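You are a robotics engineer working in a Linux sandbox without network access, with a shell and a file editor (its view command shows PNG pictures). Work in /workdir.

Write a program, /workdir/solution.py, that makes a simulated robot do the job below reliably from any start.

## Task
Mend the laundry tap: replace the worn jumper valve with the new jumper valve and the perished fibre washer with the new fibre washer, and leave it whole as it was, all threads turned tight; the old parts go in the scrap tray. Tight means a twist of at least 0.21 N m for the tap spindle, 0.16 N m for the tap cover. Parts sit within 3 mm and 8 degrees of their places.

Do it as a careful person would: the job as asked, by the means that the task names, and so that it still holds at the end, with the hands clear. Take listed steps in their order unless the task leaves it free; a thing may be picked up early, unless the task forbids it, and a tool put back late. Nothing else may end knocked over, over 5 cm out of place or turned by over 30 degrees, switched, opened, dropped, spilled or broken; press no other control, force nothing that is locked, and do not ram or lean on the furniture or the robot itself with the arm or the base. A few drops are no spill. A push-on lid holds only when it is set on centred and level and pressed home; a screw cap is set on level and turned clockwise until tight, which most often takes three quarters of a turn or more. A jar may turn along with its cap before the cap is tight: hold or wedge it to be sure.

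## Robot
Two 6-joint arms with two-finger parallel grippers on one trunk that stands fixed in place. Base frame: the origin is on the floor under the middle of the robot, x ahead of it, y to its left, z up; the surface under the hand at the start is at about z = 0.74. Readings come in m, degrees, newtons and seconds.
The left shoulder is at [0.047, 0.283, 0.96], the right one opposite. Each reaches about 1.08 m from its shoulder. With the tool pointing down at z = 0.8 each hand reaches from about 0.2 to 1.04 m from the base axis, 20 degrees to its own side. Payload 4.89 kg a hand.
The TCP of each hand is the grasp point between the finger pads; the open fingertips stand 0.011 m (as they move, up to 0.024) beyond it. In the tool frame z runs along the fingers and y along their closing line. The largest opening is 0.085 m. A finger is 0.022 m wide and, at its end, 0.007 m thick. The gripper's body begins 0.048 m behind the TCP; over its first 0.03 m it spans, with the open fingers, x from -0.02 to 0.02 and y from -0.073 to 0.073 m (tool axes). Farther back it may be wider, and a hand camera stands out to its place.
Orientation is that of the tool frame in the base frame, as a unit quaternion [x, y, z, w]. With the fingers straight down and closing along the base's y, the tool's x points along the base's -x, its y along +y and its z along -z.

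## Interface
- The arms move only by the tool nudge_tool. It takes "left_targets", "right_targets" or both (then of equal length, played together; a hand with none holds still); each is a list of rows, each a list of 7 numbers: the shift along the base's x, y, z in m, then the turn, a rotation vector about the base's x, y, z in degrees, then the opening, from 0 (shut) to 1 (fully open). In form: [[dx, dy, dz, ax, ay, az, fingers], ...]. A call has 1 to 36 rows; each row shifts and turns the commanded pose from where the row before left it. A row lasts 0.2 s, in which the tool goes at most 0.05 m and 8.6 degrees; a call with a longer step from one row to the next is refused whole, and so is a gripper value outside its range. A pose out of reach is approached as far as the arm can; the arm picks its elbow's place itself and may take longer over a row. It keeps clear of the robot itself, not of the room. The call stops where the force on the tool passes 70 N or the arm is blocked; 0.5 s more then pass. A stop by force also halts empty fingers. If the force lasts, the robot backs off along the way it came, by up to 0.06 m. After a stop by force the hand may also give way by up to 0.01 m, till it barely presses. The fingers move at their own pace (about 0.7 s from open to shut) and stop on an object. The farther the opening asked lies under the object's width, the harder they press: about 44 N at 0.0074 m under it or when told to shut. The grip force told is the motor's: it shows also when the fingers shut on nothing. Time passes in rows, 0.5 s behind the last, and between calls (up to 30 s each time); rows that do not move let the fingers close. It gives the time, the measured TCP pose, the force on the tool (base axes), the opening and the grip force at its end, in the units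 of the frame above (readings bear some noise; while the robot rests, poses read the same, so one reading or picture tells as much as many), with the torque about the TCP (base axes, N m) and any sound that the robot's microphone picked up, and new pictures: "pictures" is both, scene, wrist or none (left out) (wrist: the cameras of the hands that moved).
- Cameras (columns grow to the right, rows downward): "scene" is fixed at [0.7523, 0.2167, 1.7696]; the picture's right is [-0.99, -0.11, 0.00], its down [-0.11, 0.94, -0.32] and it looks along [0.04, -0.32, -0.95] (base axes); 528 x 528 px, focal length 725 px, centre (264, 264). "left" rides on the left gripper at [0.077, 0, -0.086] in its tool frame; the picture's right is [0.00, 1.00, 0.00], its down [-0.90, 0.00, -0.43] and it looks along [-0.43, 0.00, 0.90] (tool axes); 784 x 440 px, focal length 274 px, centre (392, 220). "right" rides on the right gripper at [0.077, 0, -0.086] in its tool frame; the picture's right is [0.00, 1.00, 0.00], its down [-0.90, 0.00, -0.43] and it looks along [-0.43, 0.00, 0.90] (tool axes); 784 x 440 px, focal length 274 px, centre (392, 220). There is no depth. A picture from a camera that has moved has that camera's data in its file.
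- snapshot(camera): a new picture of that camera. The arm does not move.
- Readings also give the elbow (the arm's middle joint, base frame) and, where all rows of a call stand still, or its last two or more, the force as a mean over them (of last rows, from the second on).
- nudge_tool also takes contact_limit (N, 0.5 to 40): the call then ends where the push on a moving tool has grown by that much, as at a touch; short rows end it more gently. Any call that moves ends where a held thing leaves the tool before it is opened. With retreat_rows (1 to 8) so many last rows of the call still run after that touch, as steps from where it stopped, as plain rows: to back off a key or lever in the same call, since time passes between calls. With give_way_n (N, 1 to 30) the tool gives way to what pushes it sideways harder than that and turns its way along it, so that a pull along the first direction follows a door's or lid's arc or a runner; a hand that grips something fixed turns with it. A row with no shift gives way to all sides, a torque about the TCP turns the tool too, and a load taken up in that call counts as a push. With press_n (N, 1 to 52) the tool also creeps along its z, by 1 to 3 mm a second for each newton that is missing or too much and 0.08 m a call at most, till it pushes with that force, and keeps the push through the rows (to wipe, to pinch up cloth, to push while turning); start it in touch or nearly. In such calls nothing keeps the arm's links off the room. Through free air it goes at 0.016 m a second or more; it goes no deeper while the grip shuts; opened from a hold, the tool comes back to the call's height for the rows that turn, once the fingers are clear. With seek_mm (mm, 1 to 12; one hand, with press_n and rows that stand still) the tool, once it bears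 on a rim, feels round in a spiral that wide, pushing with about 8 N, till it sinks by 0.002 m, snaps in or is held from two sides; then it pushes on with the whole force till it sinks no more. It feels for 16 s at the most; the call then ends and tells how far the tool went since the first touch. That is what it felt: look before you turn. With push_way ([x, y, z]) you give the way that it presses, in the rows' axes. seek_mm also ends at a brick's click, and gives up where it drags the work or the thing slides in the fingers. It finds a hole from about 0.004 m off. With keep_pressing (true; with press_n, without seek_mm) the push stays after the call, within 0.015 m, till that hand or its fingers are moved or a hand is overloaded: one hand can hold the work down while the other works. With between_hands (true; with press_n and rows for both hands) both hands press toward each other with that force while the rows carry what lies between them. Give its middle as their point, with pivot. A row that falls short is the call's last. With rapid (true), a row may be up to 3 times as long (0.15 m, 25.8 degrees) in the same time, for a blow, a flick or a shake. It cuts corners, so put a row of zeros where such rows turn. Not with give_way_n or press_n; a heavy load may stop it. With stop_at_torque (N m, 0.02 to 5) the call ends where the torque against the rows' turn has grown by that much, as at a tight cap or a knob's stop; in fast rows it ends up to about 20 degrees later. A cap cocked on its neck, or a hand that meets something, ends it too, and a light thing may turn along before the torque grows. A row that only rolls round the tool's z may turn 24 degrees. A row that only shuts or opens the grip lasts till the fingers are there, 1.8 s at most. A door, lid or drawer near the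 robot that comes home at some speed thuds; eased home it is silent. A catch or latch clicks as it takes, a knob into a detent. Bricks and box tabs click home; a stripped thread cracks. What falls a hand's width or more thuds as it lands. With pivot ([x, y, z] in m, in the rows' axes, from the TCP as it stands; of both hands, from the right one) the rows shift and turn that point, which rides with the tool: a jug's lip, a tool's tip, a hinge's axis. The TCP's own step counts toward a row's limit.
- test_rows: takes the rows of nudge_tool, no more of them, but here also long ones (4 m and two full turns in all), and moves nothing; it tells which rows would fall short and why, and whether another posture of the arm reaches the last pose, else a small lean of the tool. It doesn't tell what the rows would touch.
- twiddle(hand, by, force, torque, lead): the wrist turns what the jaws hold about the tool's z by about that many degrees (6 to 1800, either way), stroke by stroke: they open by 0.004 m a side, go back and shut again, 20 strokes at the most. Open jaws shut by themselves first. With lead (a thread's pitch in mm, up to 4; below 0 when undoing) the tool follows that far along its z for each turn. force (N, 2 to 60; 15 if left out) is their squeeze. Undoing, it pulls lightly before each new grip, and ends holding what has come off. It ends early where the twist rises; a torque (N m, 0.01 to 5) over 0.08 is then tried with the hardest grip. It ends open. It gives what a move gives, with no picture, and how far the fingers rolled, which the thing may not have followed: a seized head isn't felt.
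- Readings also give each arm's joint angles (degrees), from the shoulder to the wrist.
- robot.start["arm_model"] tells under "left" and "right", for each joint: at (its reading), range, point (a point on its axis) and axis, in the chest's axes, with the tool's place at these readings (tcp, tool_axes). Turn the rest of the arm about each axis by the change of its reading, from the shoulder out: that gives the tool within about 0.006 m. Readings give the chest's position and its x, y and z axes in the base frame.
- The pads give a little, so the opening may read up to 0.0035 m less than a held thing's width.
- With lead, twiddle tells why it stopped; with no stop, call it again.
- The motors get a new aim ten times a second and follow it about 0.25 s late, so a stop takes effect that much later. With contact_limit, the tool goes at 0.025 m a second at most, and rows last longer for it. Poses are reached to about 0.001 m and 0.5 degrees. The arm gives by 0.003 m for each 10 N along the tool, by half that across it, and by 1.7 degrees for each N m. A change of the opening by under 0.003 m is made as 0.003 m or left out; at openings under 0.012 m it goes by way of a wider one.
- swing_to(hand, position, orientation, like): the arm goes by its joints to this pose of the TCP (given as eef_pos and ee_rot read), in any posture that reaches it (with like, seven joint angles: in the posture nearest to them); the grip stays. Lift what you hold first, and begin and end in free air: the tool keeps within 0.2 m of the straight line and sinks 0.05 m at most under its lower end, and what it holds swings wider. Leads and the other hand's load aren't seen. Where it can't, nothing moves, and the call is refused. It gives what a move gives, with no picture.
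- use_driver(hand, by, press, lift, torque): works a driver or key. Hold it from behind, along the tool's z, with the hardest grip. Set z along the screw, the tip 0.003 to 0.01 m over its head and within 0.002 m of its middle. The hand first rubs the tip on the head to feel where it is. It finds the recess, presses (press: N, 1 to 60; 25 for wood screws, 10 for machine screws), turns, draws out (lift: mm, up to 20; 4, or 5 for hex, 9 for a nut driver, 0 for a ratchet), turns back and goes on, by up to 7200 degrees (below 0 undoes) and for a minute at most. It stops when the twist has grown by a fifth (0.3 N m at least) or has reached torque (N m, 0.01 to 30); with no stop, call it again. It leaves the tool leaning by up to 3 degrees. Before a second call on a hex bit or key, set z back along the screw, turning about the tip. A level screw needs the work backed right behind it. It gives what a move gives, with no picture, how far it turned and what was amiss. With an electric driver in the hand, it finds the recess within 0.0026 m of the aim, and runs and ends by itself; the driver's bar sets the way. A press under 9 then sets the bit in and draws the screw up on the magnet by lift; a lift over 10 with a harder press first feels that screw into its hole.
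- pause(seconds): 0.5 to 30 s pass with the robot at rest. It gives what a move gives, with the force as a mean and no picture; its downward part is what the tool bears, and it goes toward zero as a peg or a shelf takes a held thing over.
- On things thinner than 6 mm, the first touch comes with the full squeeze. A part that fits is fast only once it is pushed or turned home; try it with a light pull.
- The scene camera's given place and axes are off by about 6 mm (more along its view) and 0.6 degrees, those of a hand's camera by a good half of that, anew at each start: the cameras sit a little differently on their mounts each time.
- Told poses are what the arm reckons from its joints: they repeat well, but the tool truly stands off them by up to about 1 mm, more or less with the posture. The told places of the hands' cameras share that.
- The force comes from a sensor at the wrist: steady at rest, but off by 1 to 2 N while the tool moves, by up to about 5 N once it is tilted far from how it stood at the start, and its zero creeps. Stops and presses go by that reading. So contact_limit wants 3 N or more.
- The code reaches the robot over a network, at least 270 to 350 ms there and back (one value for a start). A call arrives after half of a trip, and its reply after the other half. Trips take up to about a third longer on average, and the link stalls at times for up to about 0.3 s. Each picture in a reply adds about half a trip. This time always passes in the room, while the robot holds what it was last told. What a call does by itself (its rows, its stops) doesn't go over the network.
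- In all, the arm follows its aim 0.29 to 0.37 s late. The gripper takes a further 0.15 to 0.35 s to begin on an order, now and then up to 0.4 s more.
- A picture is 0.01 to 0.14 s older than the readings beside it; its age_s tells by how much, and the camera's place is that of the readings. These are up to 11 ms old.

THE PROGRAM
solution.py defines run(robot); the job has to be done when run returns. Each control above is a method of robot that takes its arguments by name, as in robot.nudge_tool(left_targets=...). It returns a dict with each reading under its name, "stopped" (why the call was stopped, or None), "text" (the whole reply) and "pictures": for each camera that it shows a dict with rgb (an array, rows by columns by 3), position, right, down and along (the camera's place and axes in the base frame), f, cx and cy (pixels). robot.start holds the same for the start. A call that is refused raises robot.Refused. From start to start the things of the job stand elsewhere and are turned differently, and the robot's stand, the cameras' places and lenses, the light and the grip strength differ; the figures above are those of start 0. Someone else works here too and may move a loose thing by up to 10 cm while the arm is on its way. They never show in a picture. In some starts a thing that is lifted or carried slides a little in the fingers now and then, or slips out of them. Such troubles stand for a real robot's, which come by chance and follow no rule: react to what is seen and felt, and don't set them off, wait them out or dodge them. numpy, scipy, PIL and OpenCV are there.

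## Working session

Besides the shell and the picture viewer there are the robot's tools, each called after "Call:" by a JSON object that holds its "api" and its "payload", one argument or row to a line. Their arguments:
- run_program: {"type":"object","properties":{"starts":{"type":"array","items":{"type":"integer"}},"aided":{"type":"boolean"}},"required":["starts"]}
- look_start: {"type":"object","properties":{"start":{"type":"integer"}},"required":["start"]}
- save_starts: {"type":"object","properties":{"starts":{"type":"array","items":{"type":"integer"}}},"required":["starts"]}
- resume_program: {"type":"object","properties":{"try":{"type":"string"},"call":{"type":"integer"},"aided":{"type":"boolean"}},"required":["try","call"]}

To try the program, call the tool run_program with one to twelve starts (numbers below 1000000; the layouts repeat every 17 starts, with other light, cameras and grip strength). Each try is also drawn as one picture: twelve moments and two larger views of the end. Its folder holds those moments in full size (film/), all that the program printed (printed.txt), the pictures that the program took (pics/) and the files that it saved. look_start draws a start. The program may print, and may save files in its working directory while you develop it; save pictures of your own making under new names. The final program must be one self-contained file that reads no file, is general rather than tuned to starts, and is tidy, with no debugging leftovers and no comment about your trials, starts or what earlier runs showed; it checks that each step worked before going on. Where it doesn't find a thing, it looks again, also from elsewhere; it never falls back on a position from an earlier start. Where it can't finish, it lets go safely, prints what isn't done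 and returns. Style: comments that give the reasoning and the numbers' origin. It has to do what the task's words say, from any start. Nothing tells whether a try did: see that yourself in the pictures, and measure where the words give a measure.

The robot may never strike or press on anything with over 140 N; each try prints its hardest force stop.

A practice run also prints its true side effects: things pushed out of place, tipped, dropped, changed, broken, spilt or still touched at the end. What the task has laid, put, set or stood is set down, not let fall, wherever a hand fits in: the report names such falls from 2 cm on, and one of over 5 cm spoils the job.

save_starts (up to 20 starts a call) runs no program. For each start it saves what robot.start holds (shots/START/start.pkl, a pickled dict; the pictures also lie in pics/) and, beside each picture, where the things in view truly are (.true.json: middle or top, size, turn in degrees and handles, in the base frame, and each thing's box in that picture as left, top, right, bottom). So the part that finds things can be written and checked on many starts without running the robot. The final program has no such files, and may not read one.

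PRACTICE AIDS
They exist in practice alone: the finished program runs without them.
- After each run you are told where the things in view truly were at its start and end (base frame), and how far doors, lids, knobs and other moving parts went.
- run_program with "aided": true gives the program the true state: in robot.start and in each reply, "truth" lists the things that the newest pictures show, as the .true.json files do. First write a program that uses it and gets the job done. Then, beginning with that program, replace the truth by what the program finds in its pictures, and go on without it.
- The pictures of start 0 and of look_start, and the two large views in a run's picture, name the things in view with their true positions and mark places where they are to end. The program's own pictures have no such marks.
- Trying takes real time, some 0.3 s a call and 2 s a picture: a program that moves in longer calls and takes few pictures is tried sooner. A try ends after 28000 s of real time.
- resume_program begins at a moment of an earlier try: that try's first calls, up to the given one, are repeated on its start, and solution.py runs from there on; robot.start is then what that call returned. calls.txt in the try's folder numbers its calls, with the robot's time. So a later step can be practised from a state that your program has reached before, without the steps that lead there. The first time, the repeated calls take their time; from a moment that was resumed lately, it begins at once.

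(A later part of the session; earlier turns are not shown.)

```bash
cd /workdir; cat src/c_vision.py src/c2_search.py
```

```text
# ---------------------------------------------------------------- pictures

def tip_reach(opening):
    """How far the fingertips stand beyond the TCP (felt on the board at these openings)."""
    return float(np.interp(opening / MM, [0, 18, 29, 38, 52, 58, 70, 85],
                           [24.3, 24, 23.5, 22.5, 20.5, 19, 16, 11])) * MM


def finger_blocks(opening):
    """Pad, finger and links of both fingers, each as the 8 corners of a block in tool axes."""
    half, tip = opening / 2 / MM, tip_reach(opening) / MM
    # Two cross-sections each, as (half width in x, inner y, outer y, z), from side views of a gripper.
    blocks = [((11, half, half + 7.5, tip), (11, half, half + 7.5, tip - 38)),
              ((8, half + 7, half + 12, tip - 6), (8, half + 7, half + 15, tip - 38)),
              ((13, half, half + 16, tip - 38), (14, half, half + 30, tip - 54)),
              ((20, half, half + 30, tip - 54), (20, 5, 66 + half / 5, -80))]
    return np.array([[(sx * x, side * y, z) for x, inner, outer, z in block
                      for sx, y in ((-1, inner), (1, inner), (1, outer), (-1, outer))]
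                     for block in blocks for side in (-1, 1)]) * MM


class Picture:
    """A camera picture with its pose, its edges and the part that the fingers leave free."""

    def __init__(self, data, mount=Pose(), tool=None, opening=0.0, board_colour=BOARD_COLOUR):
        self.rgb = data["rgb"]
        self.size = np.array(self.rgb.shape[1::-1])
        self.f, self.centre = data["f"], np.array([data["cx"], data["cy"]]) - 0.5
        # A hand camera is placed from the TCP: its own told place strays 1 to 2 mm from that reading.
        self.told = Pose(np.column_stack([data[k] for k in ("right", "down", "along")]),
                         np.array(data["position"]) if tool is None else tool.p)
        self.tool, self.opening = tool, opening
        self.remount(mount)
        smooth = cv2.GaussianBlur(self.rgb.astype(np.float32), (0, 0), 0.6)
        # Edges count relative to the brightness around them, so that shade doesn't weaken them.
        shade = cv2.GaussianBlur(smooth.mean(2), (0, 0), 3)[..., None] + 20
        self.slope = [cv2.Scharr(smooth, cv2.CV_32F, *d) / (32 * shade) for d in ((1, 0), (0, 1))]
        # For searching: each edge's direction as a complex number of twice its angle, spread a little.
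        gx, gy = self.slope
        twice = np.dstack([(gx * gx - gy * gy).mean(2), 2 * (gx * gy).mean(2)])
        twice /= (gx * gx + gy * gy).mean(2)[..., None] + 0.04 ** 2
        self.edges = cv2.GaussianBlur(twice, (0, 0), 1.0).view(np.complex64)[..., 0]
        self.tone = np.log(smooth + 6) @ np.float32([[1, -1, 1 / 3], [0, 2, 1 / 3], [-1, -1, 1 / 3]])
        self.board_colour = board_colour

    def remount(self, mount):
        self.camera = self.told @ mount
        self.free = np.ones(self.rgb.shape[:2], np.uint8)
        if self.tool is not None:
            for block in finger_blocks(self.opening):
                cv2.fillConvexPoly(self.free, cv2.convexHull(self.project(self.tool(block)).astype(np.int32)), 0)
            self.free[-45:] = 0         # the gripper's body
            self.free = cv2.erode(self.free, np.ones((5, 5), np.uint8))

    def coloured(self, colour):
        """A map that is 1 where the picture has that colour and 0 elsewhere."""
        low, high = np.array(COLOURS[colour]).T + self.board_colour
        return cv2.inRange(self.tone, low, high).astype(np.float32) / 255

    def pixels(self, points):
        """Where points that are given in the camera's axes fall."""
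        return self.centre + self.f * points[..., :2] / np.maximum(points[..., 2:], 0.02)

    def project(self, points):
        return self.pixels(self.camera.inverse()(points))

    def on_level(self, pixels, z):
        """The points at height z that these pixels show."""
        rays = np.insert((pixels - self.centre) / self.f, 2, 1, axis=-1) @ self.camera.R.T
        return self.camera.p + rays * (z - self.camera.p[2]) / rays[..., 2:]

    def read(self, image, pixels):
        """The values of a map of this picture at these pixels; zero beyond its border."""
        spots = np.asarray(pixels, np.float32)
        flat = spots.reshape(-1, 2)
        rows = np.resize(flat, (len(flat) // 1024 + 1, 1024, 2))
        values = cv2.remap(image, rows, None, cv2.INTER_LINEAR)
        return values.reshape(-1, *image.shape[2:])[:len(flat)].reshape(spots.shape[:-1] + image.shape[2:])

    def shows(self, points):
        """Which points lie in the picture and not behind a finger."""
        pixels = self.project(points)
        seen = self.read(self.free, pixels) > 0
        if self.tool is not None:       # the camera looks in between the pads
            inside = abs(self.tool.inverse()(points) - [0, 0, 0.01]) < [0.04, self.opening / 2 - 0.5 * MM, 0.05]
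            seen |= inside.all(-1)
        return seen & (abs(pixels - self.size / 2) < self.size / 2 - 6).all(-1)


SIGHT_STEPS = np.cumsum(np.linspace(0.8, 8, 40)) * MM      # fine near a point, for thin walls


def in_sight(picture, points, bodies):
    """Which points the camera sees, past these (shape, pose) bodies."""
    seen = picture.shows(points)
    rays = unit(picture.camera.p - points)
    for shape, pose in bodies:
        back = pose.inverse()
        start, way = back(points), rays @ pose.R
        nearest = np.linalg.norm(np.cross(start - shape.middle, way), axis=1)
        test = np.flatnonzero(seen & (nearest < shape.radius))
        if len(test):
            steps = SIGHT_STEPS[SIGHT_STEPS < np.linalg.norm(start[test] - shape.middle, axis=1).max() + shape.radius]
            seen[test] = shape.distance(start[test, None] + steps[:, None] * way[test, None]).min(1) > -0.3 * MM
    return seen


def outline_points(picture, shape, pose, others=()):
    """The shape's edge points that show: (points, their normals in the picture, pixels each stands for)."""
    facing = np.einsum("ijk,ik->ij", shape.normals, pose.inverse()(picture.camera.p) - shape.points) > 0
    which = np.flatnonzero((facing[:, 0] != facing[:, 1]) | (shape.sharp & facing[:, 0]))
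    which = which[in_sight(picture, pose(shape.points[which]), [(shape, pose), *others])]
    points, half = shape.points[which], shape.runs[which] / 2
    run = picture.project(pose(points + half)) - picture.project(pose(points - half))
    return points, unit(run)[:, ::-1] * [1, -1], np.linalg.norm(run, axis=1)


def edges_near(picture, pixels, normals, blur):
    """For each point the offset (pixels, along its normal) of a like edge, and how sure that is (0 to 1)."""
    steps = np.arange(-np.ceil(2 * blur) - 1, np.ceil(2 * blur) + 1.1, 0.5)
    gx, gy = (picture.read(s, pixels[:, None] + steps[:, None] * normals[:, None]) for s in picture.slope)
    nx, ny = normals.T[:, :, None, None]
    across, along = ((gx * nx + gy * ny) ** 2).mean(2), ((gx * ny - gy * nx) ** 2).mean(2)
    size = np.sqrt(across)
    before, here, after = size[:, :-2], size[:, 1:-1], size[:, 2:]
    peak = (here > before) & (here >= after)
    offset = steps[1:-1] + 0.25 * (after - before) / np.maximum(2 * here - before - after, 1e-6)
    # Grain alone gives slopes of about 0.01; an edge over 30 degrees askew is another thing's.
    sure = np.maximum(across - 3 * along, 0) / (across + along + 0.03 ** 2)
    weight = np.where(peak, sure[:, 1:-1] * np.exp(-0.5 * (offset / blur) ** 2), 0)
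    best = np.arange(len(pixels)), weight.argmax(1)
    return np.where(peak[best], offset[best], 0), weight[best]


def align(pictures, shape, placed, spread, others=(), blurs=(3, 2, 1.4, 1, 0.7), remounted=None):
    """Least squares on edges: the figures x for which the shape at placed(x) fits the pictures best.

    `spread` says how far each figure may be expected to stray from zero. With `remounted`,
    x also moves the camera on its mount.
    """
    x, spread = np.zeros(len(spread)), np.array(spread, float)
    for blur in blurs:
        found = []
        for picture in pictures:
            if remounted:
                picture.remount(remounted(x))
            points, normals, lengths = outline_points(picture, shape, placed(x), others)
            if len(points):
                pixels = picture.project(placed(x)(points))
                offsets, sure = edges_near(picture, pixels, normals, blur)
                found.append((picture, points, normals, pixels + offsets[:, None] * normals, np.sqrt(sure * lengths)))

        def misfit(x):
            pose, rows = placed(x), [x / spread]
            for picture, points, normals, goals, weights in found:
                camera = picture.told @ remounted(x) if remounted else picture.camera
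                rows.append(weights * ((picture.pixels((camera.inverse() @ pose)(points)) - goals) * normals).sum(1))
            return np.concatenate(rows)

        now = misfit(x)
        slopes = np.column_stack([(misfit(x + step) - now) * 1000 for step in np.diag(spread / 1000)])
        x = x - spread * np.linalg.lstsq(slopes, now, rcond=None)[0]
    return x


def slide(image, pixels, weights, reach):
    """Weighted sums of a map over these pixels, for all their even shifts within `reach` pixels."""
    height, width = image.shape
    shifts = np.arange(-reach, reach + 1, 2)
    u, v = (np.clip(np.round(pixels[:, k, None]).astype(int) + shifts, 0, end - 1)
            for k, end in ((0, width), (1, height)))
    return np.tensordot(weights, image[v[:, :, None], u[:, None, :]], 1).real


def edge_scores(picture, shape, pose, reach, others=()):
    """How many pixels of the shape's edges meet like edges in the picture, for each shift of it."""
    points, normals, lengths = outline_points(picture, shape, pose, others)
    twice = (normals[:, 0] - 1j * normals[:, 1]) ** 2
    # A quarter is taken off, so that a pose doesn't win by showing more edges alone.
    return slide(picture.edges, picture.project(pose(points)), twice * lengths, reach) - 0.25 * lengths.sum()


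# ---------------------------------------------------------------- finding things

COLOUR_WEIGHT = 0.1     # for a small part, surface then counts about half as much as outline


def grid(middle, reach, step):
    """Points in a box about `middle` that reaches that far to each side, as an array of x by y by z."""
    lines = [m + step * np.arange(-round(r / step), round(r / step) + 1) for m, r in zip(middle, reach)]
    return np.stack(np.meshgrid(*lines, indexing="ij"), -1).astype(np.float32)


def votes(pictures, maps, points):
    """The mean of the maps at each point, over the pictures that show it, and how many those are."""
    total = count = 0
    for picture, image in zip(pictures, maps):
        seen = picture.read(np.dstack([image * picture.free, picture.free]), picture.project(points))
        total, count = total + seen[..., 0], count + seen[..., 1]
    return total / np.maximum(count, 0.5), count


def place_by_colour(pictures, colour, inside, outside, middle, reach, yaws):
    """Where a big upright thing stands: its `inside` points have the colour and its `outside` points don't.

    Gives the pose and the difference between the two shares, which is near 1 for a good match.
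    """
    maps = [picture.coloured(colour) for picture in pictures]
    for step in (8 * MM, 2 * MM):
        places, found = grid(middle, (*reach, 0), step).reshape(-1, 3), []
        for yaw in yaws:
            shares = [votes(pictures, maps, places[:, None] + np.float32(points @ turn(yaw * UP).T))[0].mean(1)
                      for points in (inside, outside)]
            contrast = shares[0] - shares[1]
            found.append((contrast.max(), yaw, places[contrast.argmax()]))
        contrast, yaw, middle = max(found, key=lambda entry: entry[0])
        reach, yaws = (10 * MM, 10 * MM), yaw + np.arange(-12, 13, 2)
    return Pose(turn(yaw * UP), np.array(middle, float)), contrast


def rectangle(length, width, height):
    """Points round a level rectangle with these measures in mm."""
    side = np.linspace(-1, 1, 4, endpoint=False)
    corners = np.concatenate([[(s, -1), (1, s), (-s, 1), (-1, -s)] for s in side])
    return np.column_stack([corners * [length / 2, width / 2], np.full(len(corners), height)]) * MM


def colour_spots(pictures, part, middle, reach, others):
    """The places, best first, where most pictures agree on the part's colour and no known thing stands."""
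    step = 4 * MM
    points = grid(middle, reach, step)
    maps = [cv2.dilate(picture.coloured(part.colour), np.ones((3, 3))) for picture in pictures]
    share, count = votes(pictures, maps, points)
    solid = np.clip(2 * share - 1, 0, 1) * np.clip(count - 1, 0, 2)
    for shape, pose in others:
        solid[solid > 0] *= shape.distance(pose.inverse()(points[solid > 0])) > 3 * MM
    size = part.shape.radius / step
    dense = ndimage.gaussian_filter(solid, size / 2, mode="constant")
    peaks = (dense == ndimage.maximum_filter(dense, int(size) | 1)) & (dense > 0.01)
    return points[peaks][np.argsort(-dense[peaks])].astype(float)


def showing_faces(picture, shape, pose, others):
    """The middles of the shape's faces that show, and the area of each in pixels."""
    middles, areas = pose(shape.faces[:, 0]), shape.faces[:, 1] @ pose.R.T
    to_camera = picture.camera.p - middles
    pixels = (areas * to_camera).sum(1) * picture.f ** 2 / np.linalg.norm(to_camera, axis=1) ** 3
    which = np.flatnonzero(pixels > 0)
    which = which[in_sight(picture, middles[which], [(shape, pose), *others])]
    return middles[which], pixels[which]


class Match(NamedTuple):
    outline: float          # pixels of outline in view
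    edges: float            # the share of them that lie on an edge
    surface: float          # pixels of surface in view
    colour: float           # the share of them that have the colour

    @property
    def score(self):
        return self.outline * (self.edges - 0.25) + COLOUR_WEIGHT * self.surface * (self.colour - 0.5)


def match(pictures, shape, pose, others=(), colour=None):
    """How well the pictures bear a pose out."""
    outline, surface = np.zeros(2), np.zeros(2)
    for picture in pictures:
        points, normals, lengths = outline_points(picture, shape, pose, others)
        if len(points):
            outline += lengths.sum(), lengths @ edges_near(picture, picture.project(pose(points)), normals, 0.8)[1]
        if colour:
            middles, areas = showing_faces(picture, shape, pose, others)
            surface += areas.sum(), areas @ picture.read(picture.coloured(colour), picture.project(middles))
    return Match(outline[0], outline[1] / max(outline[0], 1), surface[0], surface[1] / max(surface[0], 1))


def drift(picture, shape, pose, others=()):
    """How far the shape seems to be from that pose, across the line of sight; infinite if it isn't near."""
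    reach = 24
    scores = edge_scores(picture, shape, pose, reach, others)
    best = np.array(np.unravel_index(scores.argmax(), scores.shape))
    depth = picture.camera.inverse()(pose(shape.middle))[2]
    return np.linalg.norm(2 * best - reach) * depth / picture.f if scores.max() > 0 else np.inf


def gap(points, bodies):
    """The least distance of the points from these (shape, pose) bodies, as far as it is under 0.1 m."""
    least = 0.1
    for shape, pose in bodies:
        local = pose.inverse()(points)
        near = local[np.linalg.norm(local - shape.middle, axis=-1) < shape.radius + least]
        least = min(least, shape.distance(near).min(initial=least))
    return least


def refine(pictures, shape, pose, others=(), shift=(3, 3, 3), rotation=(8, 8, 8), **options):
    """The pose nearby that fits best, if it may stray by so many mm and degrees along the base's axes."""
    middle = pose(shape.middle)

    def placed(x):
        R = turn(x[3:]) @ pose.R
        return Pose(R, middle + x[:3] * MM - R @ shape.middle)

    return placed(align(pictures, shape, placed, np.maximum([*shift, *rotation], 1e-3), others, **options))


def orientations(part, step=18):
    """Orientations that cover every way in which the part can look different."""
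    tilts = np.arange(0, 181 if part.lying else 91, step)       # washer and handle look alike either way up
    rolls = np.arange(0, part.repeat, 20 if part.repeat == 60 else step) if part.repeat else [0]
    return [turn(bearing * UP) @ turn(tilt * Y) @ turn(roll * UP) for tilt in tilts for roll in rolls
            for bearing in np.linspace(0, 360, max(round(360 * np.sin(np.radians(tilt)) / step), 1), endpoint=False)]


def guesses(pictures, part, near, reach, others, floor):
    """Poses of the part within `reach` of a point, best first: each orientation is slid over each picture."""
    shape = part.shape
    middles = grid(near, [reach] * 3, 1.5 * MM).reshape(-1, 3)
    views = []
    for picture in pictures:
        shifts = np.round((picture.project(middles) - picture.project(near)) / 2).astype(int)
        span = abs(shifts).max()
        views.append((picture, picture.coloured(part.colour), 2 * span, (shifts + span) @ [1, 2 * span + 1]))
    found = []
    for R in orientations(part):
        pose, total = Pose(R, near - R @ shape.middle), 0
        for picture, coloured, span, index in views:
            faces, areas = showing_faces(picture, shape, pose, others)
            scores = (edge_scores(picture, shape, pose, span, others)
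                      + COLOUR_WEIGHT * (slide(coloured, picture.project(faces), areas, span) - 0.5 * areas.sum()))
            total = total + scores.ravel()[index]
        total = np.where(middles[:, 2] - near[2] + pose(shape.points)[:, 2].min() > floor - 4 * MM, total, -np.inf)
        found.append((total.max(), pose.shifted(middles[total.argmax()] - near)))
    return [pose for _, pose in sorted(found, key=lambda entry: -entry[0])]


def recognise(pictures, part, near, others, floor):
    """The pose of the part near a point that the pictures bear out best, of those that don't sink into other things."""
    poses = (pose for pose in guesses(pictures, part, near, 15 * MM, others, floor)
             if gap(pose(part.shape.points), others) > -4 * MM)
    poses = [refine(pictures, part.shape, pose, others) for pose, _ in zip(poses, range(8))]
    return max(poses, key=lambda pose: match(pictures, part.shape, pose, others, part.colour).score, default=None)


def calibrated(pictures, mount, tap):
    """The hand camera's true mount and the tap's place, from pictures all round the whole tap.

    As the hand turns, an error of the mount turns with it and one of the tap's place doesn't.
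    """
    head = Shape(*mounted(BUTTON, HANDLE))
    whole = Shape(*mounted(BUTTON, HANDLE, COVER), *TAP_SHAPE.lathes)
    middle, reach, seen = tap(head.middle), 30, []
    for picture in pictures:
        picture.remount(mount)
        scores = edge_scores(picture, head, tap, reach)
        seen.append(picture.project(middle) + 2 * np.array(np.unravel_index(scores.argmax(), scores.shape))[::-1] - reach)

    def mount_at(x):
        return Pose(turn(x[:3]) @ mount.R, mount.p + x[3:6] * MM)

    def tap_at(x):
        return Pose(turn(x[8] * UP) @ tap.R, tap.p + np.append(x[6:8], 0) * MM)

    def misfit(x):
        return np.concatenate([x / [0.5, 0.5, 0.5, 5, 5, 5, 20, 20, 5]] + [
            picture.pixels((picture.told @ mount_at(x)).inverse()(tap_at(x)(head.middle))) - pixel
            for picture, pixel in zip(pictures, seen)])

    rough = least_squares(misfit, np.zeros(9), loss="soft_l1").x
    x = rough + align(pictures, whole, lambda x: tap_at(rough + x), [1, 1, 1, 5, 5, 5, 5, 5, 5],
                      blurs=(3, 2, 2, 1.4, 1.4, 1, 1, 0.7, 0.7), remounted=lambda x: mount_at(rough + x))
    return mount_at(x), tap_at(x), match(pictures, whole, tap_at(x))


class Ground:
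    """The bench from above: where the board is bare, and where something bulky stands that isn't of the job."""
    STEP = 3 * MM

    def __init__(self, pictures, tap, known):
        self.points = grid(tap.p - [0.14, 0.03, 0], (0.36, 0.27, 0), self.STEP)[:, :, 0]
        self.middle, self.radius = self.points.mean((0, 1)), 0.5
        self.top = tap.p[2] + 45 * MM       # heights can't be seen this way; this is a low basket's
        bare, seen = votes(pictures, [picture.coloured("board") for picture in pictures], self.points)
        edgy = votes(pictures, [abs(picture.edges) for picture in pictures], self.points)[0]
        # The table has nearly the board's colour, so the board is the smooth stretch round the tap.
        stretches = ndimage.label((bare > 0.6) & (edgy < 0.2) & (seen > 1.5))[0]
        around = np.bincount(stretches[self.cells(tap(rectangle(200, 160, 0)))], minlength=2)
        self.room = ndimage.distance_transform_edt(np.pad(stretches == 1 + around[1:].argmax(), 1))[1:-1, 1:-1] * self.STEP
        covered = (bare < 0.15) & (seen > 0.5)
        for shape, pose in known:
            covered &= shape.distance(pose.inverse()(self.points)) > 15 * MM
        # Only what is over 6 cm across counts: the parts themselves are smaller.
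        self.clear = ndimage.distance_transform_edt(~ndimage.binary_opening(covered, np.ones((21, 21)))) * self.STEP

    def cells(self, points):
        index = np.round((points - self.points[0, 0])[..., :2] / self.STEP).astype(int)
        return tuple(np.moveaxis(np.clip(index, 0, np.array(self.points.shape[:2]) - 1), -1, 0))

    def distance(self, points):
        return np.hypot(self.clear[self.cells(points)], np.maximum(points[..., 2] - self.top, 0))
```

```bash
cd /workdir; cat src/d_robot.py src/e_bench.py
```

```text
# ---------------------------------------------------------------- the hand and its arm

DOWN = np.diag([-1.0, 1.0, -1.0])       # tool axes with the fingers straight down
WIDEST = 85 * MM
YAW_LIMIT = 150                         # the last joint ends at 175 and stands 10 to 25 off the yaw


class Setback(Exception):
    """A step didn't work out; after a new look it can be tried again."""


class Stuck(Exception):
    """The job can't be finished."""


def attitude(yaw, lean=np.zeros(3)):
    """Tool axes: fingers down, turned by `yaw` about the vertical, then leant by a level rotation vector."""
    return turn(lean) @ turn(yaw * UP) @ DOWN


def yaw_and_lean(R):
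    leant = swing(-UP, R[:, 2])
    ahead = -R[:, 0] @ leant
    return float(np.degrees(np.arctan2(ahead[1], ahead[0]))), turn_between(np.eye(3), leant)


class Arm:
    """The arm's joints, to tell ahead whether a pose is in reach and where the links will be."""

    def __init__(self, start, side):
        model = start["arm_model"][side]
        chest = Pose(np.array(start["chest axes"]).T, np.array(start["chest position"]))
        real = np.linalg.norm(model["axis"], axis=1) > 0.5
        self.at, self.range, points, axes = (np.array(model[k])[real] for k in ("at", "range", "point", "axis"))
        self.points, self.axes = chest(points), unit(axes @ chest.R.T)
        self.tool = chest @ Pose(np.array(model["tool_axes"]).T, np.array(model["tcp"]))

    def links(self, goal):
        """Points along forearm and wrist with the tool at `goal`; None if the joints don't get there."""
        by = np.zeros(6)
        by[5] = yaw_and_lean(self.tool.R)[0] - yaw_and_lean(goal.R)[0]
        for _ in range(25):     # Newton steps from the start posture, which keeps the elbow up
            moved, points, axes = Pose(), [], []
            for point, axis, change in zip(self.points, self.axes, by):
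                points.append(moved(point))
                axes.append(moved.R @ axis)
                R = turn(axis * change)
                moved = moved @ Pose(R, point - R @ point)
            tool, points, axes = moved @ self.tool, np.array(points), np.array(axes)
            error = np.append(goal.p - tool.p, np.radians(turn_between(tool.R, goal.R)))
            if np.linalg.norm(error) < 1e-3:
                break
            slopes = np.hstack([np.cross(axes, tool.p - points), axes]).T
            step = np.degrees(np.linalg.lstsq(slopes, error, rcond=None)[0])
            by += step * min(1, 25 / abs(step).max())
        else:
            return None
        joints = self.at + by
        # Near its ends a joint has no room to trim, and with the fifth near 0 or 180 the wrist would whirl.
        if (abs(joints - self.range.mean(1)) > np.ptp(self.range, axis=1) / 2 - 5).any() or not 25 < abs(joints[4]) < 155:
            return None
        chain = [*points[2:5], points[4] + axes[4] * ((points[5] - points[4]) @ axes[4]), points[5]]
        return np.concatenate([np.linspace(a, b, 6) for a, b in zip(chain, chain[1:])])


class Hand:
    """One hand: its newest readings, and its moves as rows of nudge_tool."""

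    def __init__(self, robot, side):
        self.robot, self.side, self.reply = robot, side, robot.start
        self.width = WIDEST     # the opening that the rows ask for

    def __getitem__(self, reading):
        return self.reply[f"{self.side}_{reading}"]

    @property
    def pose(self):
        return Pose(Rotation.from_quat(self["ee_rot"]).as_matrix(), np.array(self["eef_pos"]))

    @property
    def yaw(self):
        return yaw_and_lean(self.pose.R)[0]

    def row(self, shift=(0, 0, 0), rotation=(0, 0, 0)):
        return [*map(float, shift), *map(float, rotation), float(np.clip(self.width / WIDEST, 0, 1))]

    def send(self, rows, **options):
        """Plays the rows. True if a limit among the options ended them; any other stop is a setback."""
        for first in range(0, len(rows), 36):
            self.reply = self.robot.nudge_tool(**{self.side + "_targets": rows[first:first + 36]}, **options)
            why = self.reply["stopped"]
            if why and (not options or "left the tool" in why):
                raise Setback(why)
            if why:
                return True
        return False

    def rows(self, start, end, step):
        """Rows along a straight line. A row may turn 8.6 degrees, or 24 if it only rolls, so rolls go first."""
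        (yaw, lean), (end_yaw, end_lean) = yaw_and_lean(start.R), yaw_and_lean(end.R)
        leaning = np.linalg.norm(end_lean - lean)
        count = int(np.ceil(max(np.linalg.norm(end.p - start.p) / step, leaning / 6, 1)))
        spare = 8.2 * count - leaning
        rolled = end_yaw - np.clip(end_yaw - yaw, -spare, spare)
        way = [Pose(attitude(y, lean), start.p) for y in np.linspace(yaw, rolled, int(np.ceil(abs(rolled - yaw) / 23.5)) + 1)]
        way += [Pose(attitude(rolled + s * (end_yaw - rolled), lean + s * (end_lean - lean)), start.p + s * (end.p - start.p))
                for s in np.arange(1, count + 1) / count]
        return [self.row(b.p - a.p, turn_between(a.R, b.R)) for a, b in zip(way, way[1:])]

    def move(self, *poses, step=45 * MM, **options):
        """Goes through these poses; a last row of zeros lets the arm catch up with its aim."""
        way = [self.pose, *poses]
        return self.send([r for a, b in zip(way, way[1:]) for r in self.rows(a, b, step)] + [self.row()], **options)

    def trim(self, goal):
        """Takes out the last millimetre by which a move may miss."""
        for _ in range(3):
            miss = goal.p - self.pose.p
            if np.hypot(*miss[:2]) < 0.4 * MM and abs(miss[2]) < 0.8 * MM:
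                break
            self.send([self.row(miss, turn_between(self.pose.R, goal.R))])

    def feel(self, shift, limit=4):
        """Goes slowly by that shift; True if it touched something on the way. 4 N is over the sensor's noise."""
        count = int(np.ceil(np.linalg.norm(shift) / (4 * MM)))
        return self.send([self.row(shift / count)] * count, contact_limit=limit)

    def jaws(self, width):
        self.width = width
        self.send([self.row()])


# ---------------------------------------------------------------- looking at the bench

BODY_BLOCKS = np.array([[(x, y, z) for z in heights for x, y in ((x0, -half), (x1, -half), (x1, half), (x0, half))]
                        for x0, x1, half, heights in ((-20, 20, 30, (-48, -78)),        # palm
                                                      (-55, 98, 38, (-76, -115)),       # camera and its bracket
                                                      (-42, 42, 42, (-115, -145)))]) * MM
LINK_RADIUS = 65 * MM


def hand_points(opening):
    """Points all over fingers, palm and camera, in tool axes."""
    sections = np.concatenate([finger_blocks(opening), BODY_BLOCKS]).reshape(-1, 2, 4, 3)
    rings = np.linspace(sections, np.roll(sections, 1, 2), 3, endpoint=False)
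    return np.linspace(rings[:, :, 0], rings[:, :, 1], 6).reshape(-1, 3)


class Bench:
    """What is known of the things on the bench, and the looks that keep it true."""

    def __init__(self, robot, hand):
        self.robot, self.hand, self.arm = robot, hand, Arm(robot.start, hand.side)
        told = Picture(robot.start["pictures"][hand.side]).told
        self.mount = Pose(p=told.inverse()(hand.pose.p) * -1)
        self.board_colour = BOARD_COLOUR
        self.z = 0.74 - SUPPORTS[0]     # the board's top: from the told height of the table, until it is felt
        self.tap = self.tray = self.leaflet = self.ground = None
        self.places = {}                # part: where it was last seen or put
        self.unsure = set()             # parts that may since have come to rest any way up
        self.surveys = 0

    @property
    def high(self):
        """A height for the TCP at which the hand and what it holds pass over the whole tap."""
        return self.z + TAP_TOP + 55 * MM

    def seat(self, part):
        return self.tap.shifted(part.seat * UP)

    def on_tap(self, pose):
        return apart(pose.p, self.tap.p) < 30 * MM and pose.p[2] > self.z + 50 * MM

    def bodies(self, but=None):
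        things = [(TAP_SHAPE, self.tap), (TRAY_SHAPE, self.tray), (LEAFLET_SHAPE, self.leaflet),
                  *((part.shape, pose) for part, pose in self.places.items() if part is not but)]
        return [(shape, pose) for shape, pose in things if pose is not None]

    def obstacles(self, but=None):
        return self.bodies(but) + ([(self.ground, Pose())] if self.ground else [])

    def arm_gap(self, tool):
        """How far the arm's links stay from everything with the tool at that pose; below zero if it is out of reach."""
        links = self.arm.links(tool) if abs(yaw_and_lean(tool.R)[0]) < YAW_LIMIT + 3 else None
        return -1 if links is None else min(gap(links, self.obstacles()), links[:, 2].min() - self.z) - LINK_RADIUS

    def travel(self, goal):
        """Up, across and down, so that nothing is in the way."""
        here, z = self.hand.pose, max(self.high, goal.p[2])
        self.hand.move(Pose(here.R, at_height(here.p, max(z, here.p[2]))), Pose(goal.R, at_height(goal.p, z)), goal)

    def picture(self):
        data = self.robot.snapshot(camera=self.hand.side)["pictures"][self.hand.side]
        return Picture(data, self.mount, self.hand.pose, self.hand["opening"], self.board_colour)

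    def pictures_from(self, views):
        """A picture from each view, or from as near to it as the arm reaches."""
        pictures = []
        for view in views:
            nearer = unit(at_height(self.arm.points[0] - view.p, 0))
            view = next((v for v in (view.shifted(nearer * k * 0.02) for k in range(15))
                         if self.arm.links(v) is not None), None)
            if view and pictures:
                self.hand.move(view)
            elif view:
                self.travel(view)
            if view:
                pictures.append(self.picture())
        return pictures

    def look_at(self, point):
        """Three slanting pictures from all round a point, from as low as the hand can turn freely."""
        self.hand.width = WIDEST
        for z in (*np.arange(max(point[2] + 0.06, self.z + 0.11), self.high, 0.03), self.high):
            views = [Pose(R, at_height(point, z) + 0.02 * R[:, 0]) for R in map(attitude, np.arange(-120, 121, 30))]
            swept = np.concatenate([view(hand_points(WIDEST)) for view in views])
            if gap(swept, self.obstacles()) > 35 * MM and self.arm_gap(views[4]) > 25 * MM:
                break
        return self.pictures_from(views[::4] if self.hand.yaw < 0 else views[::-4])

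    def spot_tap(self, pictures, middle, reach):
        """The tap by its green plate, or None. The spout tells its two ends apart."""
        inside = np.concatenate([rectangle(135, 95, 18), rectangle(110, 75, 18)])
        pose, contrast = place_by_colour(pictures, "green", inside, rectangle(180, 140, 9), at_height(middle, self.z),
                                         reach, np.arange(-90, 90, 10))
        if contrast < 0.35:
            return None
        poses = [refine(pictures, TAP_SHAPE, Pose(turn(half * UP) @ pose.R, pose.p), shift=(6, 6, 0), rotation=(0, 0, 6),
                        blurs=(4, 3, 3, 2, 2, 1.4, 1)) for half in (0, 180)]
        return max(poses, key=lambda pose: match(pictures, TAP_SHAPE, pose).score)

    def move_tap(self, pose):
        """Notes a new place of the tap; the parts on it have gone along."""
        for part, place in self.places.items():
            if self.on_tap(place):
                self.places[part] = pose @ self.tap.inverse() @ place
        self.tap = pose

    def survey(self):
        """Pictures of the whole board, each time from other places; they renew tray, leaflet and ground."""
        self.hand.width = WIDEST
        side = (0, 1, -1)[self.surveys % 3]
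        self.surveys += 1
        stops = [(-32, -2, 0), (-22, -9, 0), (-14, 4, 0), (-4, -9, 0), (-3, 5, 0), (2, -3, 0), (-2, -3, 100), (-20, -3, 100)]
        return self.pictures_from([Pose(attitude(yaw + 45 * side), at_height(self.tap.p + [x / 100, y / 100 + 0.03 * side, 0],
                                                                              self.high + 0.01)) for x, y, yaw in stops])

    def take_stock(self, pictures):
        """Finds tray, leaflet and bare board in the pictures of a survey."""
        middle = self.tap.p - [0.1, 0.05, 0]
        tray, contrast = place_by_colour(pictures, "yellow", np.concatenate([rectangle(84, 114, 20), rectangle(50, 70, 5)]),
                                         rectangle(104, 134, 14), middle, (0.32, 0.24), np.arange(-90, 90, 10))
        self.tray = refine(pictures, TRAY_SHAPE, tray, shift=(4, 4, 0), rotation=(0, 0, 4)) if contrast > 0.6 else None
        sheet = LEAFLET_SHAPE.lathes[0].place
        inside = sheet(np.array([(x, 2, z) for x in range(-200, 201, 100) for z in (6, 12, 60, 140)]) * MM)
        outside = np.concatenate([np.array([(x, y, 0) for x in range(-200, 201, 100) for y in (8, 18)]) * MM,
                                  sheet(np.array([(x, 2, z) for x in (-222, 222) for z in (10, 40, 80, 140)]) * MM)])
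        leaflet, contrast = place_by_colour(pictures, "paper", inside, outside, self.tap.p + [0, -0.25, SUPPORTS[0]],
                                            (0.25, 0.2), np.arange(-40, 41, 10))
        self.leaflet = leaflet if contrast > 0.45 else self.leaflet
        self.ground = Ground(pictures, self.tap, self.bodies())

    def look_round(self):
        """A new survey, after something wasn't where it had been."""
        pictures = self.survey()
        if match(pictures, TAP_SHAPE, self.tap, self.bodies()[1:]).edges < 0.3:
            self.move_tap(self.spot_tap(pictures, self.tap.p, (0.15, 0.15)) or self.tap)
        self.take_stock(pictures)
        return pictures

    def first_look(self):
        """Finds the tap, measures the hand camera's mount on it, feels its height and takes stock."""
        hand, ahead = self.hand, np.array([0.7, -0.1, self.z])
        scene = Picture(self.robot.snapshot(camera="scene")["pictures"]["scene"])
        self.tap = self.spot_tap([scene], ahead, (0.35, 0.4)) or Pose(p=ahead)
        # The hand starts over the leaflet's top, and comes down only once it is above the board.
        above = max(hand.pose.p[2], self.z + 0.32)
        hand.move(Pose(attitude(0), at_height(hand.pose.p, above)), Pose(attitude(0), at_height(self.tap.p - 0.32 * X, above)))
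        for _ in range(3):
            survey = self.survey()
            tap = self.spot_tap(survey, self.tap.p, (0.2, 0.2))
            if tap is None:
                continue
            stops = [(0, 0, 40, 0), (-50, 30, 50, -75), (0, 0, 40, -150), (-20, -50, 100, -150), (-50, 0, 100, 0),
                     (-50, -40, 40, 75), (0, 30, 60, 150)]
            close = self.pictures_from([Pose(attitude(yaw), tap.p + TAP_TOP * UP + np.array(shift) * MM) for *shift, yaw in stops])
            mount, self.tap, fit = calibrated(close, self.mount, tap)
            if fit.edges > 0.3:
                break
        else:
            raise Stuck("the tap wasn't found")
        self.z = self.feel_button() - TAP_TOP
        self.mount, self.tap, _ = calibrated(close, mount, Pose(self.tap.R, at_height(self.tap.p, self.z)))
        ring = self.tap(np.concatenate([rectangle(190, 150, 0), rectangle(220, 170, 0)]))
        self.board_colour = np.median(np.concatenate([p.read(p.tone, p.project(ring))[p.shows(ring)] for p in close]), 0)
        for picture in survey:
            picture.board_colour = self.board_colour
            picture.remount(self.mount)
        self.places = {part: self.seat(part) for part in (BUTTON, HANDLE, COVER, SPINDLE, OLD_VALVE, OLD_WASHER)}
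        self.take_stock(survey)
        for part in (NEW_WASHER, NEW_VALVE):
            self.search(part, survey)

    def feel_button(self):
        """The height of the button's top, by a touch with the shut fingertips."""
        self.hand.width = 0
        self.travel(Pose(attitude(0), self.tap.p + (TAP_TOP + tip_reach(0) + 15 * MM) * UP))
        if not self.hand.feel(-25 * MM * UP):
            raise Setback("no button was felt on the tap")
        return self.hand.pose.p[2] - tip_reach(0) + 0.3 * MM        # the pads give that much at a touch

    def settled(self, pictures, part, pose):
        """The pose made upright, and set on what it stands on, where the pictures allow that."""
        shape, others = part.shape, self.bodies(part)
        if pose.tilt > 90 and not part.lying:
            pose = pose @ Pose(turn(180 * X), 2 * shape.middle[2] * UP)
        if pose.tilt > 25:
            return pose
        yaw = Pose(swing(pose.axis, UP) @ pose.R).yaw if part.repeat else 0
        rotation = (0, 0, 6 if part.repeat else 0)
        upright = refine(pictures, shape, Pose(turn(yaw * UP), pose(shape.middle) - shape.middle), others, rotation=rotation)
        heights = self.z + ([part.seat, part.seat + PITCH * THREAD_TURNS * bool(part.tight)] * np.ones(2)
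                            if self.on_tap(upright) else SUPPORTS)
        z = heights[abs(heights - upright.p[2]).argmin()]
        if abs(z - upright.p[2]) < 2 * MM:
            upright = refine(pictures, shape, Pose(upright.R, at_height(upright.p, z)), others, (2, 2, 0), rotation, blurs=(1.4, 1, 0.7))
        free, held = (match(pictures, shape, p, others, part.colour).score for p in (pose, upright))
        return upright if held > free - 0.15 * abs(free) else pose

    def seen_in(self, pictures, part, pose):
        """True if the pictures show the part at that pose. Right poses have shares from 0.4 up."""
        if pose is None:
            return False
        fit = match(pictures, part.shape, pose, self.bodies(part), part.colour)
        return fit.outline > 60 and fit.edges > 0.35 and fit.colour > 0.35

    def search(self, part, pictures, middle=None, reach=(0.36, 0.25, 0.085)):
        """Notes the likeliest place of the part in these pictures; False if there is none."""
        middle = self.tap.p + [-0.12, -0.03, 0.075] if middle is None else middle
        others, best = self.bodies(part), (0, None)
        spots = [s for s in colour_spots(pictures, part, middle, reach, others) if self.ground.distance(s) > 0]
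        for spot in spots[:4]:
            # The three pictures that have the spot nearest do.
            views = sorted((p for p in pictures if p.shows(spot)), key=lambda p: np.linalg.norm(p.camera.p - spot))[:3]
            pose = recognise(views, part, spot, others, self.z + SUPPORTS[0]) if len(views) > 1 else None
            if self.seen_in(views, part, pose):
                best = max(best, (match(views, part.shape, pose, others, part.colour).edges, pose), key=lambda entry: entry[0])
        if best[1]:
            self.places[part] = best[1]
            self.unsure.add(part)
        return best[1] is not None

    def follow_tap(self, pictures):
        """Checks the tap's place in close pictures of it; False if it has gone from there."""
        others = self.bodies()[1:]
        tap = refine(pictures, TAP_SHAPE, self.tap, others, (3, 3, 0), (0, 0, 3))
        if match(pictures, TAP_SHAPE, tap, others).edges < 0.3:
            return False
        # The first measure, from seven pictures, is the better one unless the tap has really moved.
        if apart(tap.p, self.tap.p) > 1.2 * MM or abs(wrapped(tap.yaw - self.tap.yaw)) > 2:
            self.move_tap(tap)
        return True

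    def look_closely(self, part):
        """Looks for the part where it should be; True if it is there or close by."""
        near = self.places[part](part.shape.middle)
        pictures = self.look_at(near)
        if self.on_tap(self.places[part]) and not self.follow_tap(pictures):
            return False
        others = self.bodies(part)
        pose = None if part in self.unsure else refine(pictures, part.shape, self.places[part], others)
        if not self.seen_in(pictures, part, pose):
            pose = recognise(pictures, part, near, others, self.z + SUPPORTS[0])
        if not self.seen_in(pictures, part, pose):
            return False
        self.places[part] = self.settled(pictures, part, pose)
        self.unsure.discard(part)
        return True

    def find(self, part):
        """The part's pose from a close look: where it should be, or else wherever a survey shows it."""
        if part in self.places and self.look_closely(part):
            return self.places[part]
        for _ in range(3):
            tap = self.tap
            pictures = self.look_round()
            went_along = tap is not self.tap and part in self.places and self.on_tap(self.places[part])
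            if (went_along or self.search(part, pictures)) and self.look_closely(part):
                return self.places[part]
        raise Stuck(f"the {part.name} wasn't found")

    def find_tray(self):
        for _ in range(4):
            if self.tray:
                pictures = self.look_at(self.tray.p)
                others = [body for body in self.bodies() if body[0] is not TRAY_SHAPE]
                self.tray = refine(pictures, TRAY_SHAPE, self.tray, others, (4, 4, 1), (0, 0, 4))
                if match(pictures, TRAY_SHAPE, self.tray, others).edges > 0.35:
                    return self.tray
            self.look_round()
        raise Stuck("the scrap tray wasn't found")
```

```bash
cd /workdir; cat src/f_plan.py; cat dev/hook.py
```

```text
# ---------------------------------------------------------------- choosing grips and places

MOST_LEAN = 62          # degrees; beyond it the gripper's body comes down on the board


class Grip(NamedTuple):
    tool: Pose          # where the hand closes
    held: Pose          # the part, in tool axes
    pitch: float        # the tool's angle from the part's axis, about the closing line
    width: float
    opening: float


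def cheapest(options, room_for):
    """Of (cost, option) pairs the best that leaves 1 mm of room; each mm short of 6 adds to the cost."""
    best, least = None, np.inf
    for cost, option in sorted(options, key=lambda entry: entry[0]):
        if cost >= least:
            break
        room = room_for(option) / MM
        cost += 2 * max(6 - room, 0)
        if room > 1 and cost < least:
            best, least = option, cost
    return best


class Planner:
    """Finds grips and set-downs that keep hand and arm off everything on the bench."""

    def __init__(self, bench):
        self.bench = bench
        self.failed = []        # tool poses on the way to which the fingers met something

    def floor_under(self, part, pose):
        return min(self.bench.z, pose(part.shape.points)[:, 2].min())

    def grips(self, part, pose, yaw, slanting):
        """(cost, grip) for the square grips, from straight along the part's axis, and perhaps slanting ones.

        Costs are about a point for each ten degrees of lean.
        """
        if part.repeat:
            frame, rolls = pose, range(0, 360, 30 if part is SPINDLE and pose.tilt > 45 else part.repeat)
        else:       # a round part may be turned about its axis till its y is level
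            bearing = np.degrees(np.arctan2(pose.axis[1], pose.axis[0])) if 1 < pose.tilt < 179 else 0
            frame, rolls = Pose(turn(bearing * UP) @ turn(pose.tilt * Y), pose.p), range(0, 360, 15)
        band = np.outer(np.arange(*part.band, 0.5 * MM), UP)
        for roll in rolls:
            width = part.width / np.cos(np.radians(wrapped(roll, part.repeat or 15)))
            tip = tip_reach(width)
            for pitch in range(-180, 180, 12) if slanting else [0]:
                R = turn(roll * UP) @ turn(pitch * Y) @ DOWN
                tool_yaw, lean = yaw_and_lean(frame.R @ R)
                if np.linalg.norm(lean) > MOST_LEAN or abs(tool_yaw) > YAW_LIMIT + 2:
                    continue
                # A washer that lies flat can't be taken as deep as one that stands free.
                deepest = self.floor_under(part, pose) - pose.p[2] + 0.4 * MM if pose.tilt < 1 else -1
                places = [(0, (max(part.tips, deepest) + tip) * UP)] if pitch == 0 else []
                for along, across, depth in itertools.product((0.2, 0.5, 0.8), (0, -7, 7), (12, 8, 5, 3)) if slanting else ():
                    p = np.interp(along, (0, 1), part.band) * UP - R @ [across * MM, 0, tip - depth * MM]
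                    x, _, z = ((band - p) @ R).T
                    # The length of the part's side that lies well inside the pads.
                    touching = ((abs(x) < 9.5 * MM) & (z < tip - 2 * MM) & (z > tip - 34 * MM)).sum() * 0.5
                    if touching >= min(7, np.ptp(part.band) / MM - 0.5):
                        places.append((12 + 40 / touching, p))
                for (cost, p), margin in itertools.product(places, (16, 9)):
                    tool = frame @ Pose(R, p)
                    cost += np.linalg.norm(lean) / 10 + abs(tool_yaw - yaw) / 60 + (16 - margin) / 4
                    cost += 10 * sum(np.linalg.norm(tool.p - f.p) < 0.02 and np.linalg.norm(turn_between(tool.R, f.R)) < 25
                                     for f in self.failed)
                    yield cost, Grip(tool, tool.inverse() @ pose, pitch, width, width + margin * MM)

    def backed_off(self, part, grip, tool):
        """The tool drawn back along its axis till the open fingers are 12 mm clear of the part."""
        return tool.shifted(-tool.axis * (tip_reach(grip.opening) - grip.held(part.shape.points)[:, 2].min() + 12 * MM))

    def hand_room(self, part, grip, tool, floor):
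        """The least gap to other things as the hand comes down and in to that pose, and closes."""
        wide, shut = hand_points(grip.opening), hand_points(grip.width + 1 * MM)
        there = tool(np.concatenate([wide, shut]))
        height = there[:, 2].min() - floor
        if height < 0.3 * MM:
            return 0
        back = self.backed_off(part, grip, tool).p - tool.p
        way = [back * s for s in (0.2, 0.4, 0.7, 1)] + [back + UP * z for z in (0.02, 0.05, 0.1)]
        obstacles = self.bench.obstacles(part)
        room = gap(there, obstacles)
        for check in (lambda: gap(tool(wide) + np.array(way)[:, None], obstacles), lambda: self.bench.arm_gap(tool) - 10 * MM):
            room = min(room, check()) if room > 1 * MM else room
        return room

    def grip_room(self, part, grip):
        own, pose = [(part.shape, grip.held)], grip.tool @ grip.held
        # Only the pads may meet the part.
        if gap(hand_points(grip.width + 2 * MM), own) < 0.2 * MM:
            return 0
        return self.hand_room(part, grip, grip.tool, self.floor_under(part, pose))

    def square_grip(self, part, pose, yaw):
        return cheapest(self.grips(part, pose, yaw, False), lambda grip: self.grip_room(part, grip))

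    def leans(self, grip, tilt):
        """The leans of the tool that would leave the held part at that tilt."""
        return [lean for lean in {wrapped(grip.pitch + tilt), wrapped(grip.pitch - tilt)} if abs(lean) <= MOST_LEAN]

    def set_down(self, part, grip, tilt, spots):
        """The tool's pose for setting the held part down at that tilt on one of the spots (best first), or None."""
        options = []
        for lean, heading in itertools.product(self.leans(grip, tilt), range(-180, 180, 15)):
            R = turn(heading * UP) @ turn(lean * Y) @ DOWN
            resting = Pose(R) @ grip.held
            foot = at_height(resting(part.shape.middle), resting(part.shape.points)[:, 2].min())
            # A lying part is best taken again from the robot's side, away from the leaflet.
            cost = abs(heading) / 60 + (angle(resting.axis, Y - X) / 10 if 45 < tilt < 135 else 0)
            options += [(cost + 2 * rank, (Pose(R, spot - foot), spot[2])) for rank, spot in enumerate(spots)]

        def room_for(option):
            tool, floor = option
            points = (tool @ grip.held)(part.shape.points)
            aloft = points[points[:, 2] > floor + 2 * MM]
            room = gap(aloft + 4 * MM * UP, self.bench.obstacles(part))
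            return min(room + 2 * MM, self.hand_room(part, grip, tool.shifted(1 * MM * UP), floor)) if room > 1 * MM else 0

        best = cheapest(options, room_for)
        return best and best[0]

    def transfer(self, part, pose, yaw, tilts, spots):
        """A grip and a set-down that leave the part at the first of these tilts that can be reached."""
        square = self.square_grip(part, pose, yaw) if pose.tilt < 1 else None
        place = square and self.set_down(part, square, 0, spots)
        if place:
            return square, place
        grips = list(self.grips(part, pose, yaw, True))
        for tilt in tilts:
            def room_for(grip):
                room = self.grip_room(part, grip)
                return room if room > 1 * MM and self.set_down(part, grip, tilt, spots) else 0

            grip = cheapest([(cost + min(map(abs, self.leans(grip, tilt))) / 10, grip)
                             for cost, grip in grips if self.leans(grip, tilt)], room_for)
            if grip:
                return grip, self.set_down(part, grip, tilt, spots)
        raise Setback(f"no way was found to take the {part.name} and set it down")

    def board_spots(self, part, upright):
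        """Three roomy places on the bare board, well apart; the best one first."""
        bench, ground = self.bench, self.bench.ground
        room = np.min([ground.room] + [shape.distance(pose.inverse()(ground.points + 3 * MM * UP))
                                       for shape, pose in bench.bodies(part)], axis=0)
        # A slanting hand wants the open middle; parked parts leave it free for that and stay near the tap.
        size = part.width / 2 + 35 * MM if upright else 0.09
        worth = np.minimum(room, size) - 0.04 * np.linalg.norm(ground.points - bench.tap.p + [0.1, 0.03, 0], axis=-1)
        worth[(room < part.width / 2 + 3 * MM) | (ground.points[..., 0] > bench.tap.p[0] + 0.02)] = -1
        spots = []
        while len(spots) < 4 and worth.max() > -1:
            spots.append(at_height(ground.points.reshape(-1, 3)[worth.argmax()], bench.z))
            worth[np.linalg.norm(ground.points - spots[-1], axis=-1) < 0.04] = -1
        return spots

    def tray_spots(self, part):
        """Places in the tray's two halves, the one that is farther from what lies there first."""
        spots = self.bench.tray(np.array([(0, y, 4) for y in ((-24, 24, -12, 12) if part is OLD_WASHER else (30, -30, 15, -15))]) * MM)
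        there = [(p.shape, pose) for p, pose in self.bench.places.items() if p is not part]
        return sorted(spots, key=lambda spot: -min(gap(spot[None], there), 0.04))


# ======================= DEV HOOKS (not in the final program)
import os as _os, sys as _sys, pickle as _pickle, time as _time, traceback as _tb
_START=int(_os.getcwd().split('start')[-1].split('_')[0]) if 'start' in _os.getcwd() else -1
_REC=[]; _TRUTH={}; _J=None
def _t(): return _J.hand.reply['time_s']
def _f(v,n=1): return '['+' '.join('%.*f'%(n,x) for x in np.ravel(v))+']'
def _log(*a): print('%6.1f'%_t(),*a)
def _wrap(cls,name,after=None,before=None):
    old=getattr(cls,name) if cls else globals()[name]
    def new(*a,**k):
        if before: before(*a,**k)
        t0=_time.process_time(); r=old(*a,**k)
        if after: after(r,_time.process_time()-t0,*a,**k)
        return r
    if cls: setattr(cls,name,new)
    else: globals()[name]=new
class _Robot:
    def __init__(s,r): s._r=r
    def __getattr__(s,k): return getattr(s._r,k)
    def snapshot(s,camera):
        r=s._r.snapshot(camera=camera); h=_J.hand
        for t in r.get('truth',[]): _TRUTH[t['name']]=t
        st=[f.name for f in _tb.extract_stack()]; tag='/'.join(n for n in st if n in('first_look','survey','look_closely','find_tray','take','fit','set_down'))
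        pic=dict(r['pictures'][camera]); pic['rgb']=None
        _REC.append(dict(tag=tag,pic=pic,truth=r.get('truth',[]),p=h.pose.p,R=h['ee_rot'],w=h['opening'],t=_t(),cam=camera,part=_PART[0],
            mount=tuple(_J.bench.mount),bc=_J.bench.board_colour,tap=_J.bench.tap and tuple(_J.bench.tap),tray=_J.bench.tray and tuple(_J.bench.tray),
            places={p.name:tuple(q) for p,q in _J.bench.places.items()}))
        return r
_PART=[None]
def _err(part,pose):
    t=_TRUTH.get(part.name)
    s='at %s tilt %.0f yaw %.0f'%(_f((pose.p-_J.bench.tap.p)/MM),pose.tilt,pose.yaw)
    return s+(' ERR %s true tilt %d'%(_f((pose(part.shape.middle)-t['centre'])/MM),t['tilt']) if t else '')
def _hand(): h=_J.hand; return '%s yaw %.0f F %s Tz %.2f w %.1f'%(_f((h.pose.p-_J.bench.tap.p)/MM),h.yaw,_f(h['force']),h['wrist_torque'][2],h['opening']/MM)
_wrap(Job,'achieve',before=lambda s,part,done,step:(_log('=====',step.__name__,part.name),_PART.__setitem__(0,part.name)))
_wrap(Bench,'seen_in',lambda r,dt,s,P,part,pose:pose is not None and _log('   seen?',r,part.name,_f(match(P,part.shape,pose,s.bodies(part),part.colour),2),_err(part,pose)))
_wrap(Bench,'find',lambda r,dt,s,part:_log('found',part.name,_err(part,r),'cpu %.1f'%dt))
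_wrap(Bench,'search',lambda r,dt,s,part,*a:_log('search',part.name,r,'cpu %.1f'%dt))
_wrap(Bench,'find_tray',lambda r,dt,s:_log('tray',_f((r.p-s.tap.p)/MM),'%.0f'%r.yaw,_TRUTH.get('scrap tray') and _f((r.p-_TRUTH['scrap tray']['centre'])/MM)))
_wrap(Bench,'spot_tap',lambda r,dt,s,*a:_log('spot_tap',r and (_f(r.p,4),round(r.yaw,1)),'cpu %.1f'%dt))
_wrap(Bench,'take_stock',lambda r,dt,s,*a:_log('stock tray',s.tray and (_f(s.tray.p,3),round(s.tray.yaw)),'leaflet',s.leaflet and (_f(s.leaflet.p,3),round(s.leaflet.yaw)),'cpu %.1f'%dt))
_wrap(Bench,'feel_button',lambda r,dt,s:_log('button top %.4f'%r))
_wrap(Bench,'move_tap',before=lambda s,p:_log('TAP MOVED',_f((p.p-s.tap.p)/MM),'%.1f'%(p.yaw-s.tap.yaw)))
def _ft(s,P):
    o=s.bodies()[1:]; t=refine(P,TAP_SHAPE,s.tap,o,(3,3,0),(0,0,3)); _log('   follow',_f((t.p-s.tap.p)[:2]/MM),'%.1f'%(t.yaw-s.tap.yaw),'%.2f'%match(P,TAP_SHAPE,t,o).edges)
_wrap(Bench,'follow_tap',before=_ft)
_wrap(None,'calibrated',lambda r,dt,*a:_log('calibrated',_f(r[0].p/MM),_f(r[1].p,4),'%.1f'%r[1].yaw,'%.2f'%r[2].edges))
_wrap(None,'drift',lambda r,dt,*a:_log('   drift %.1f'%(r/MM)))
def _g(g): y,l=yaw_and_lean(g.R); return '%s yaw %.0f lean %s'%(_f((g.p-_J.bench.tap.p)/MM),y,_f(l[:2],0))
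_wrap(Planner,'transfer',lambda r,dt,s,*a:_log('plan grip',_g(r[0].tool),'pitch',r[0].pitch,'open %.0f'%(r[0].opening/MM),'place',_g(r[1]),'cpu %.1f'%dt))
_wrap(Job,'close_on',lambda r,dt,s,*a:_log('   closed',_hand()))
_wrap(Job,'stroke',lambda r,dt,s,*a,**k:_log('   stroke',r,_hand()))
_wrap(Job,'screw_tight',lambda r,dt,s,*a:_log('tight',_hand()))
_wrap(Job,'pull_off',lambda r,dt,s,*a:_log('pulled',_hand()))
_wrap(Hand,'feel',lambda r,dt,s,*a,**k:_log('   feel',r,_hand()))
def _sent(r,dt,s,rows,**k):
    ex=[l for l in s.reply['text'].split('\n') if l and not l.startswith(('left','right','chest','time','stopped','pictures'))]
    if 'press_n' in k or ex: _log('   sent',k,(s.reply['stopped'] or '')[31:80],_hand() if _J.bench.tap else '',ex)
_wrap(Hand,'send',_sent)
_wrap(Job,'recover',before=lambda s:_log('recover',s.bench.tap and _hand()))
def run(robot):
    global _J
    so=_sys.stdout; _sys.stdout=open('log.txt','w',buffering=1)
    try:
        r=_Robot(robot); _J=Job(r)
        if _os.path.exists('/workdir/dev/extra.py'): exec(open('/workdir/dev/extra.py').read(),globals())
        _J.run(); _log('cpu total %.0f'%_time.process_time())
    except Exception: print('CRASH',_tb.format_exc())
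    finally:
        _pickle.dump(_REC,open('rec.pkl','wb')); _sys.stdout.close(); _sys.stdout=so
        L=open('log.txt').read().split('\n'); print('\n'.join(l[:150] for l in L if l.startswith(('Setback','Stopped','The tap','CRASH')))[-600:])
```

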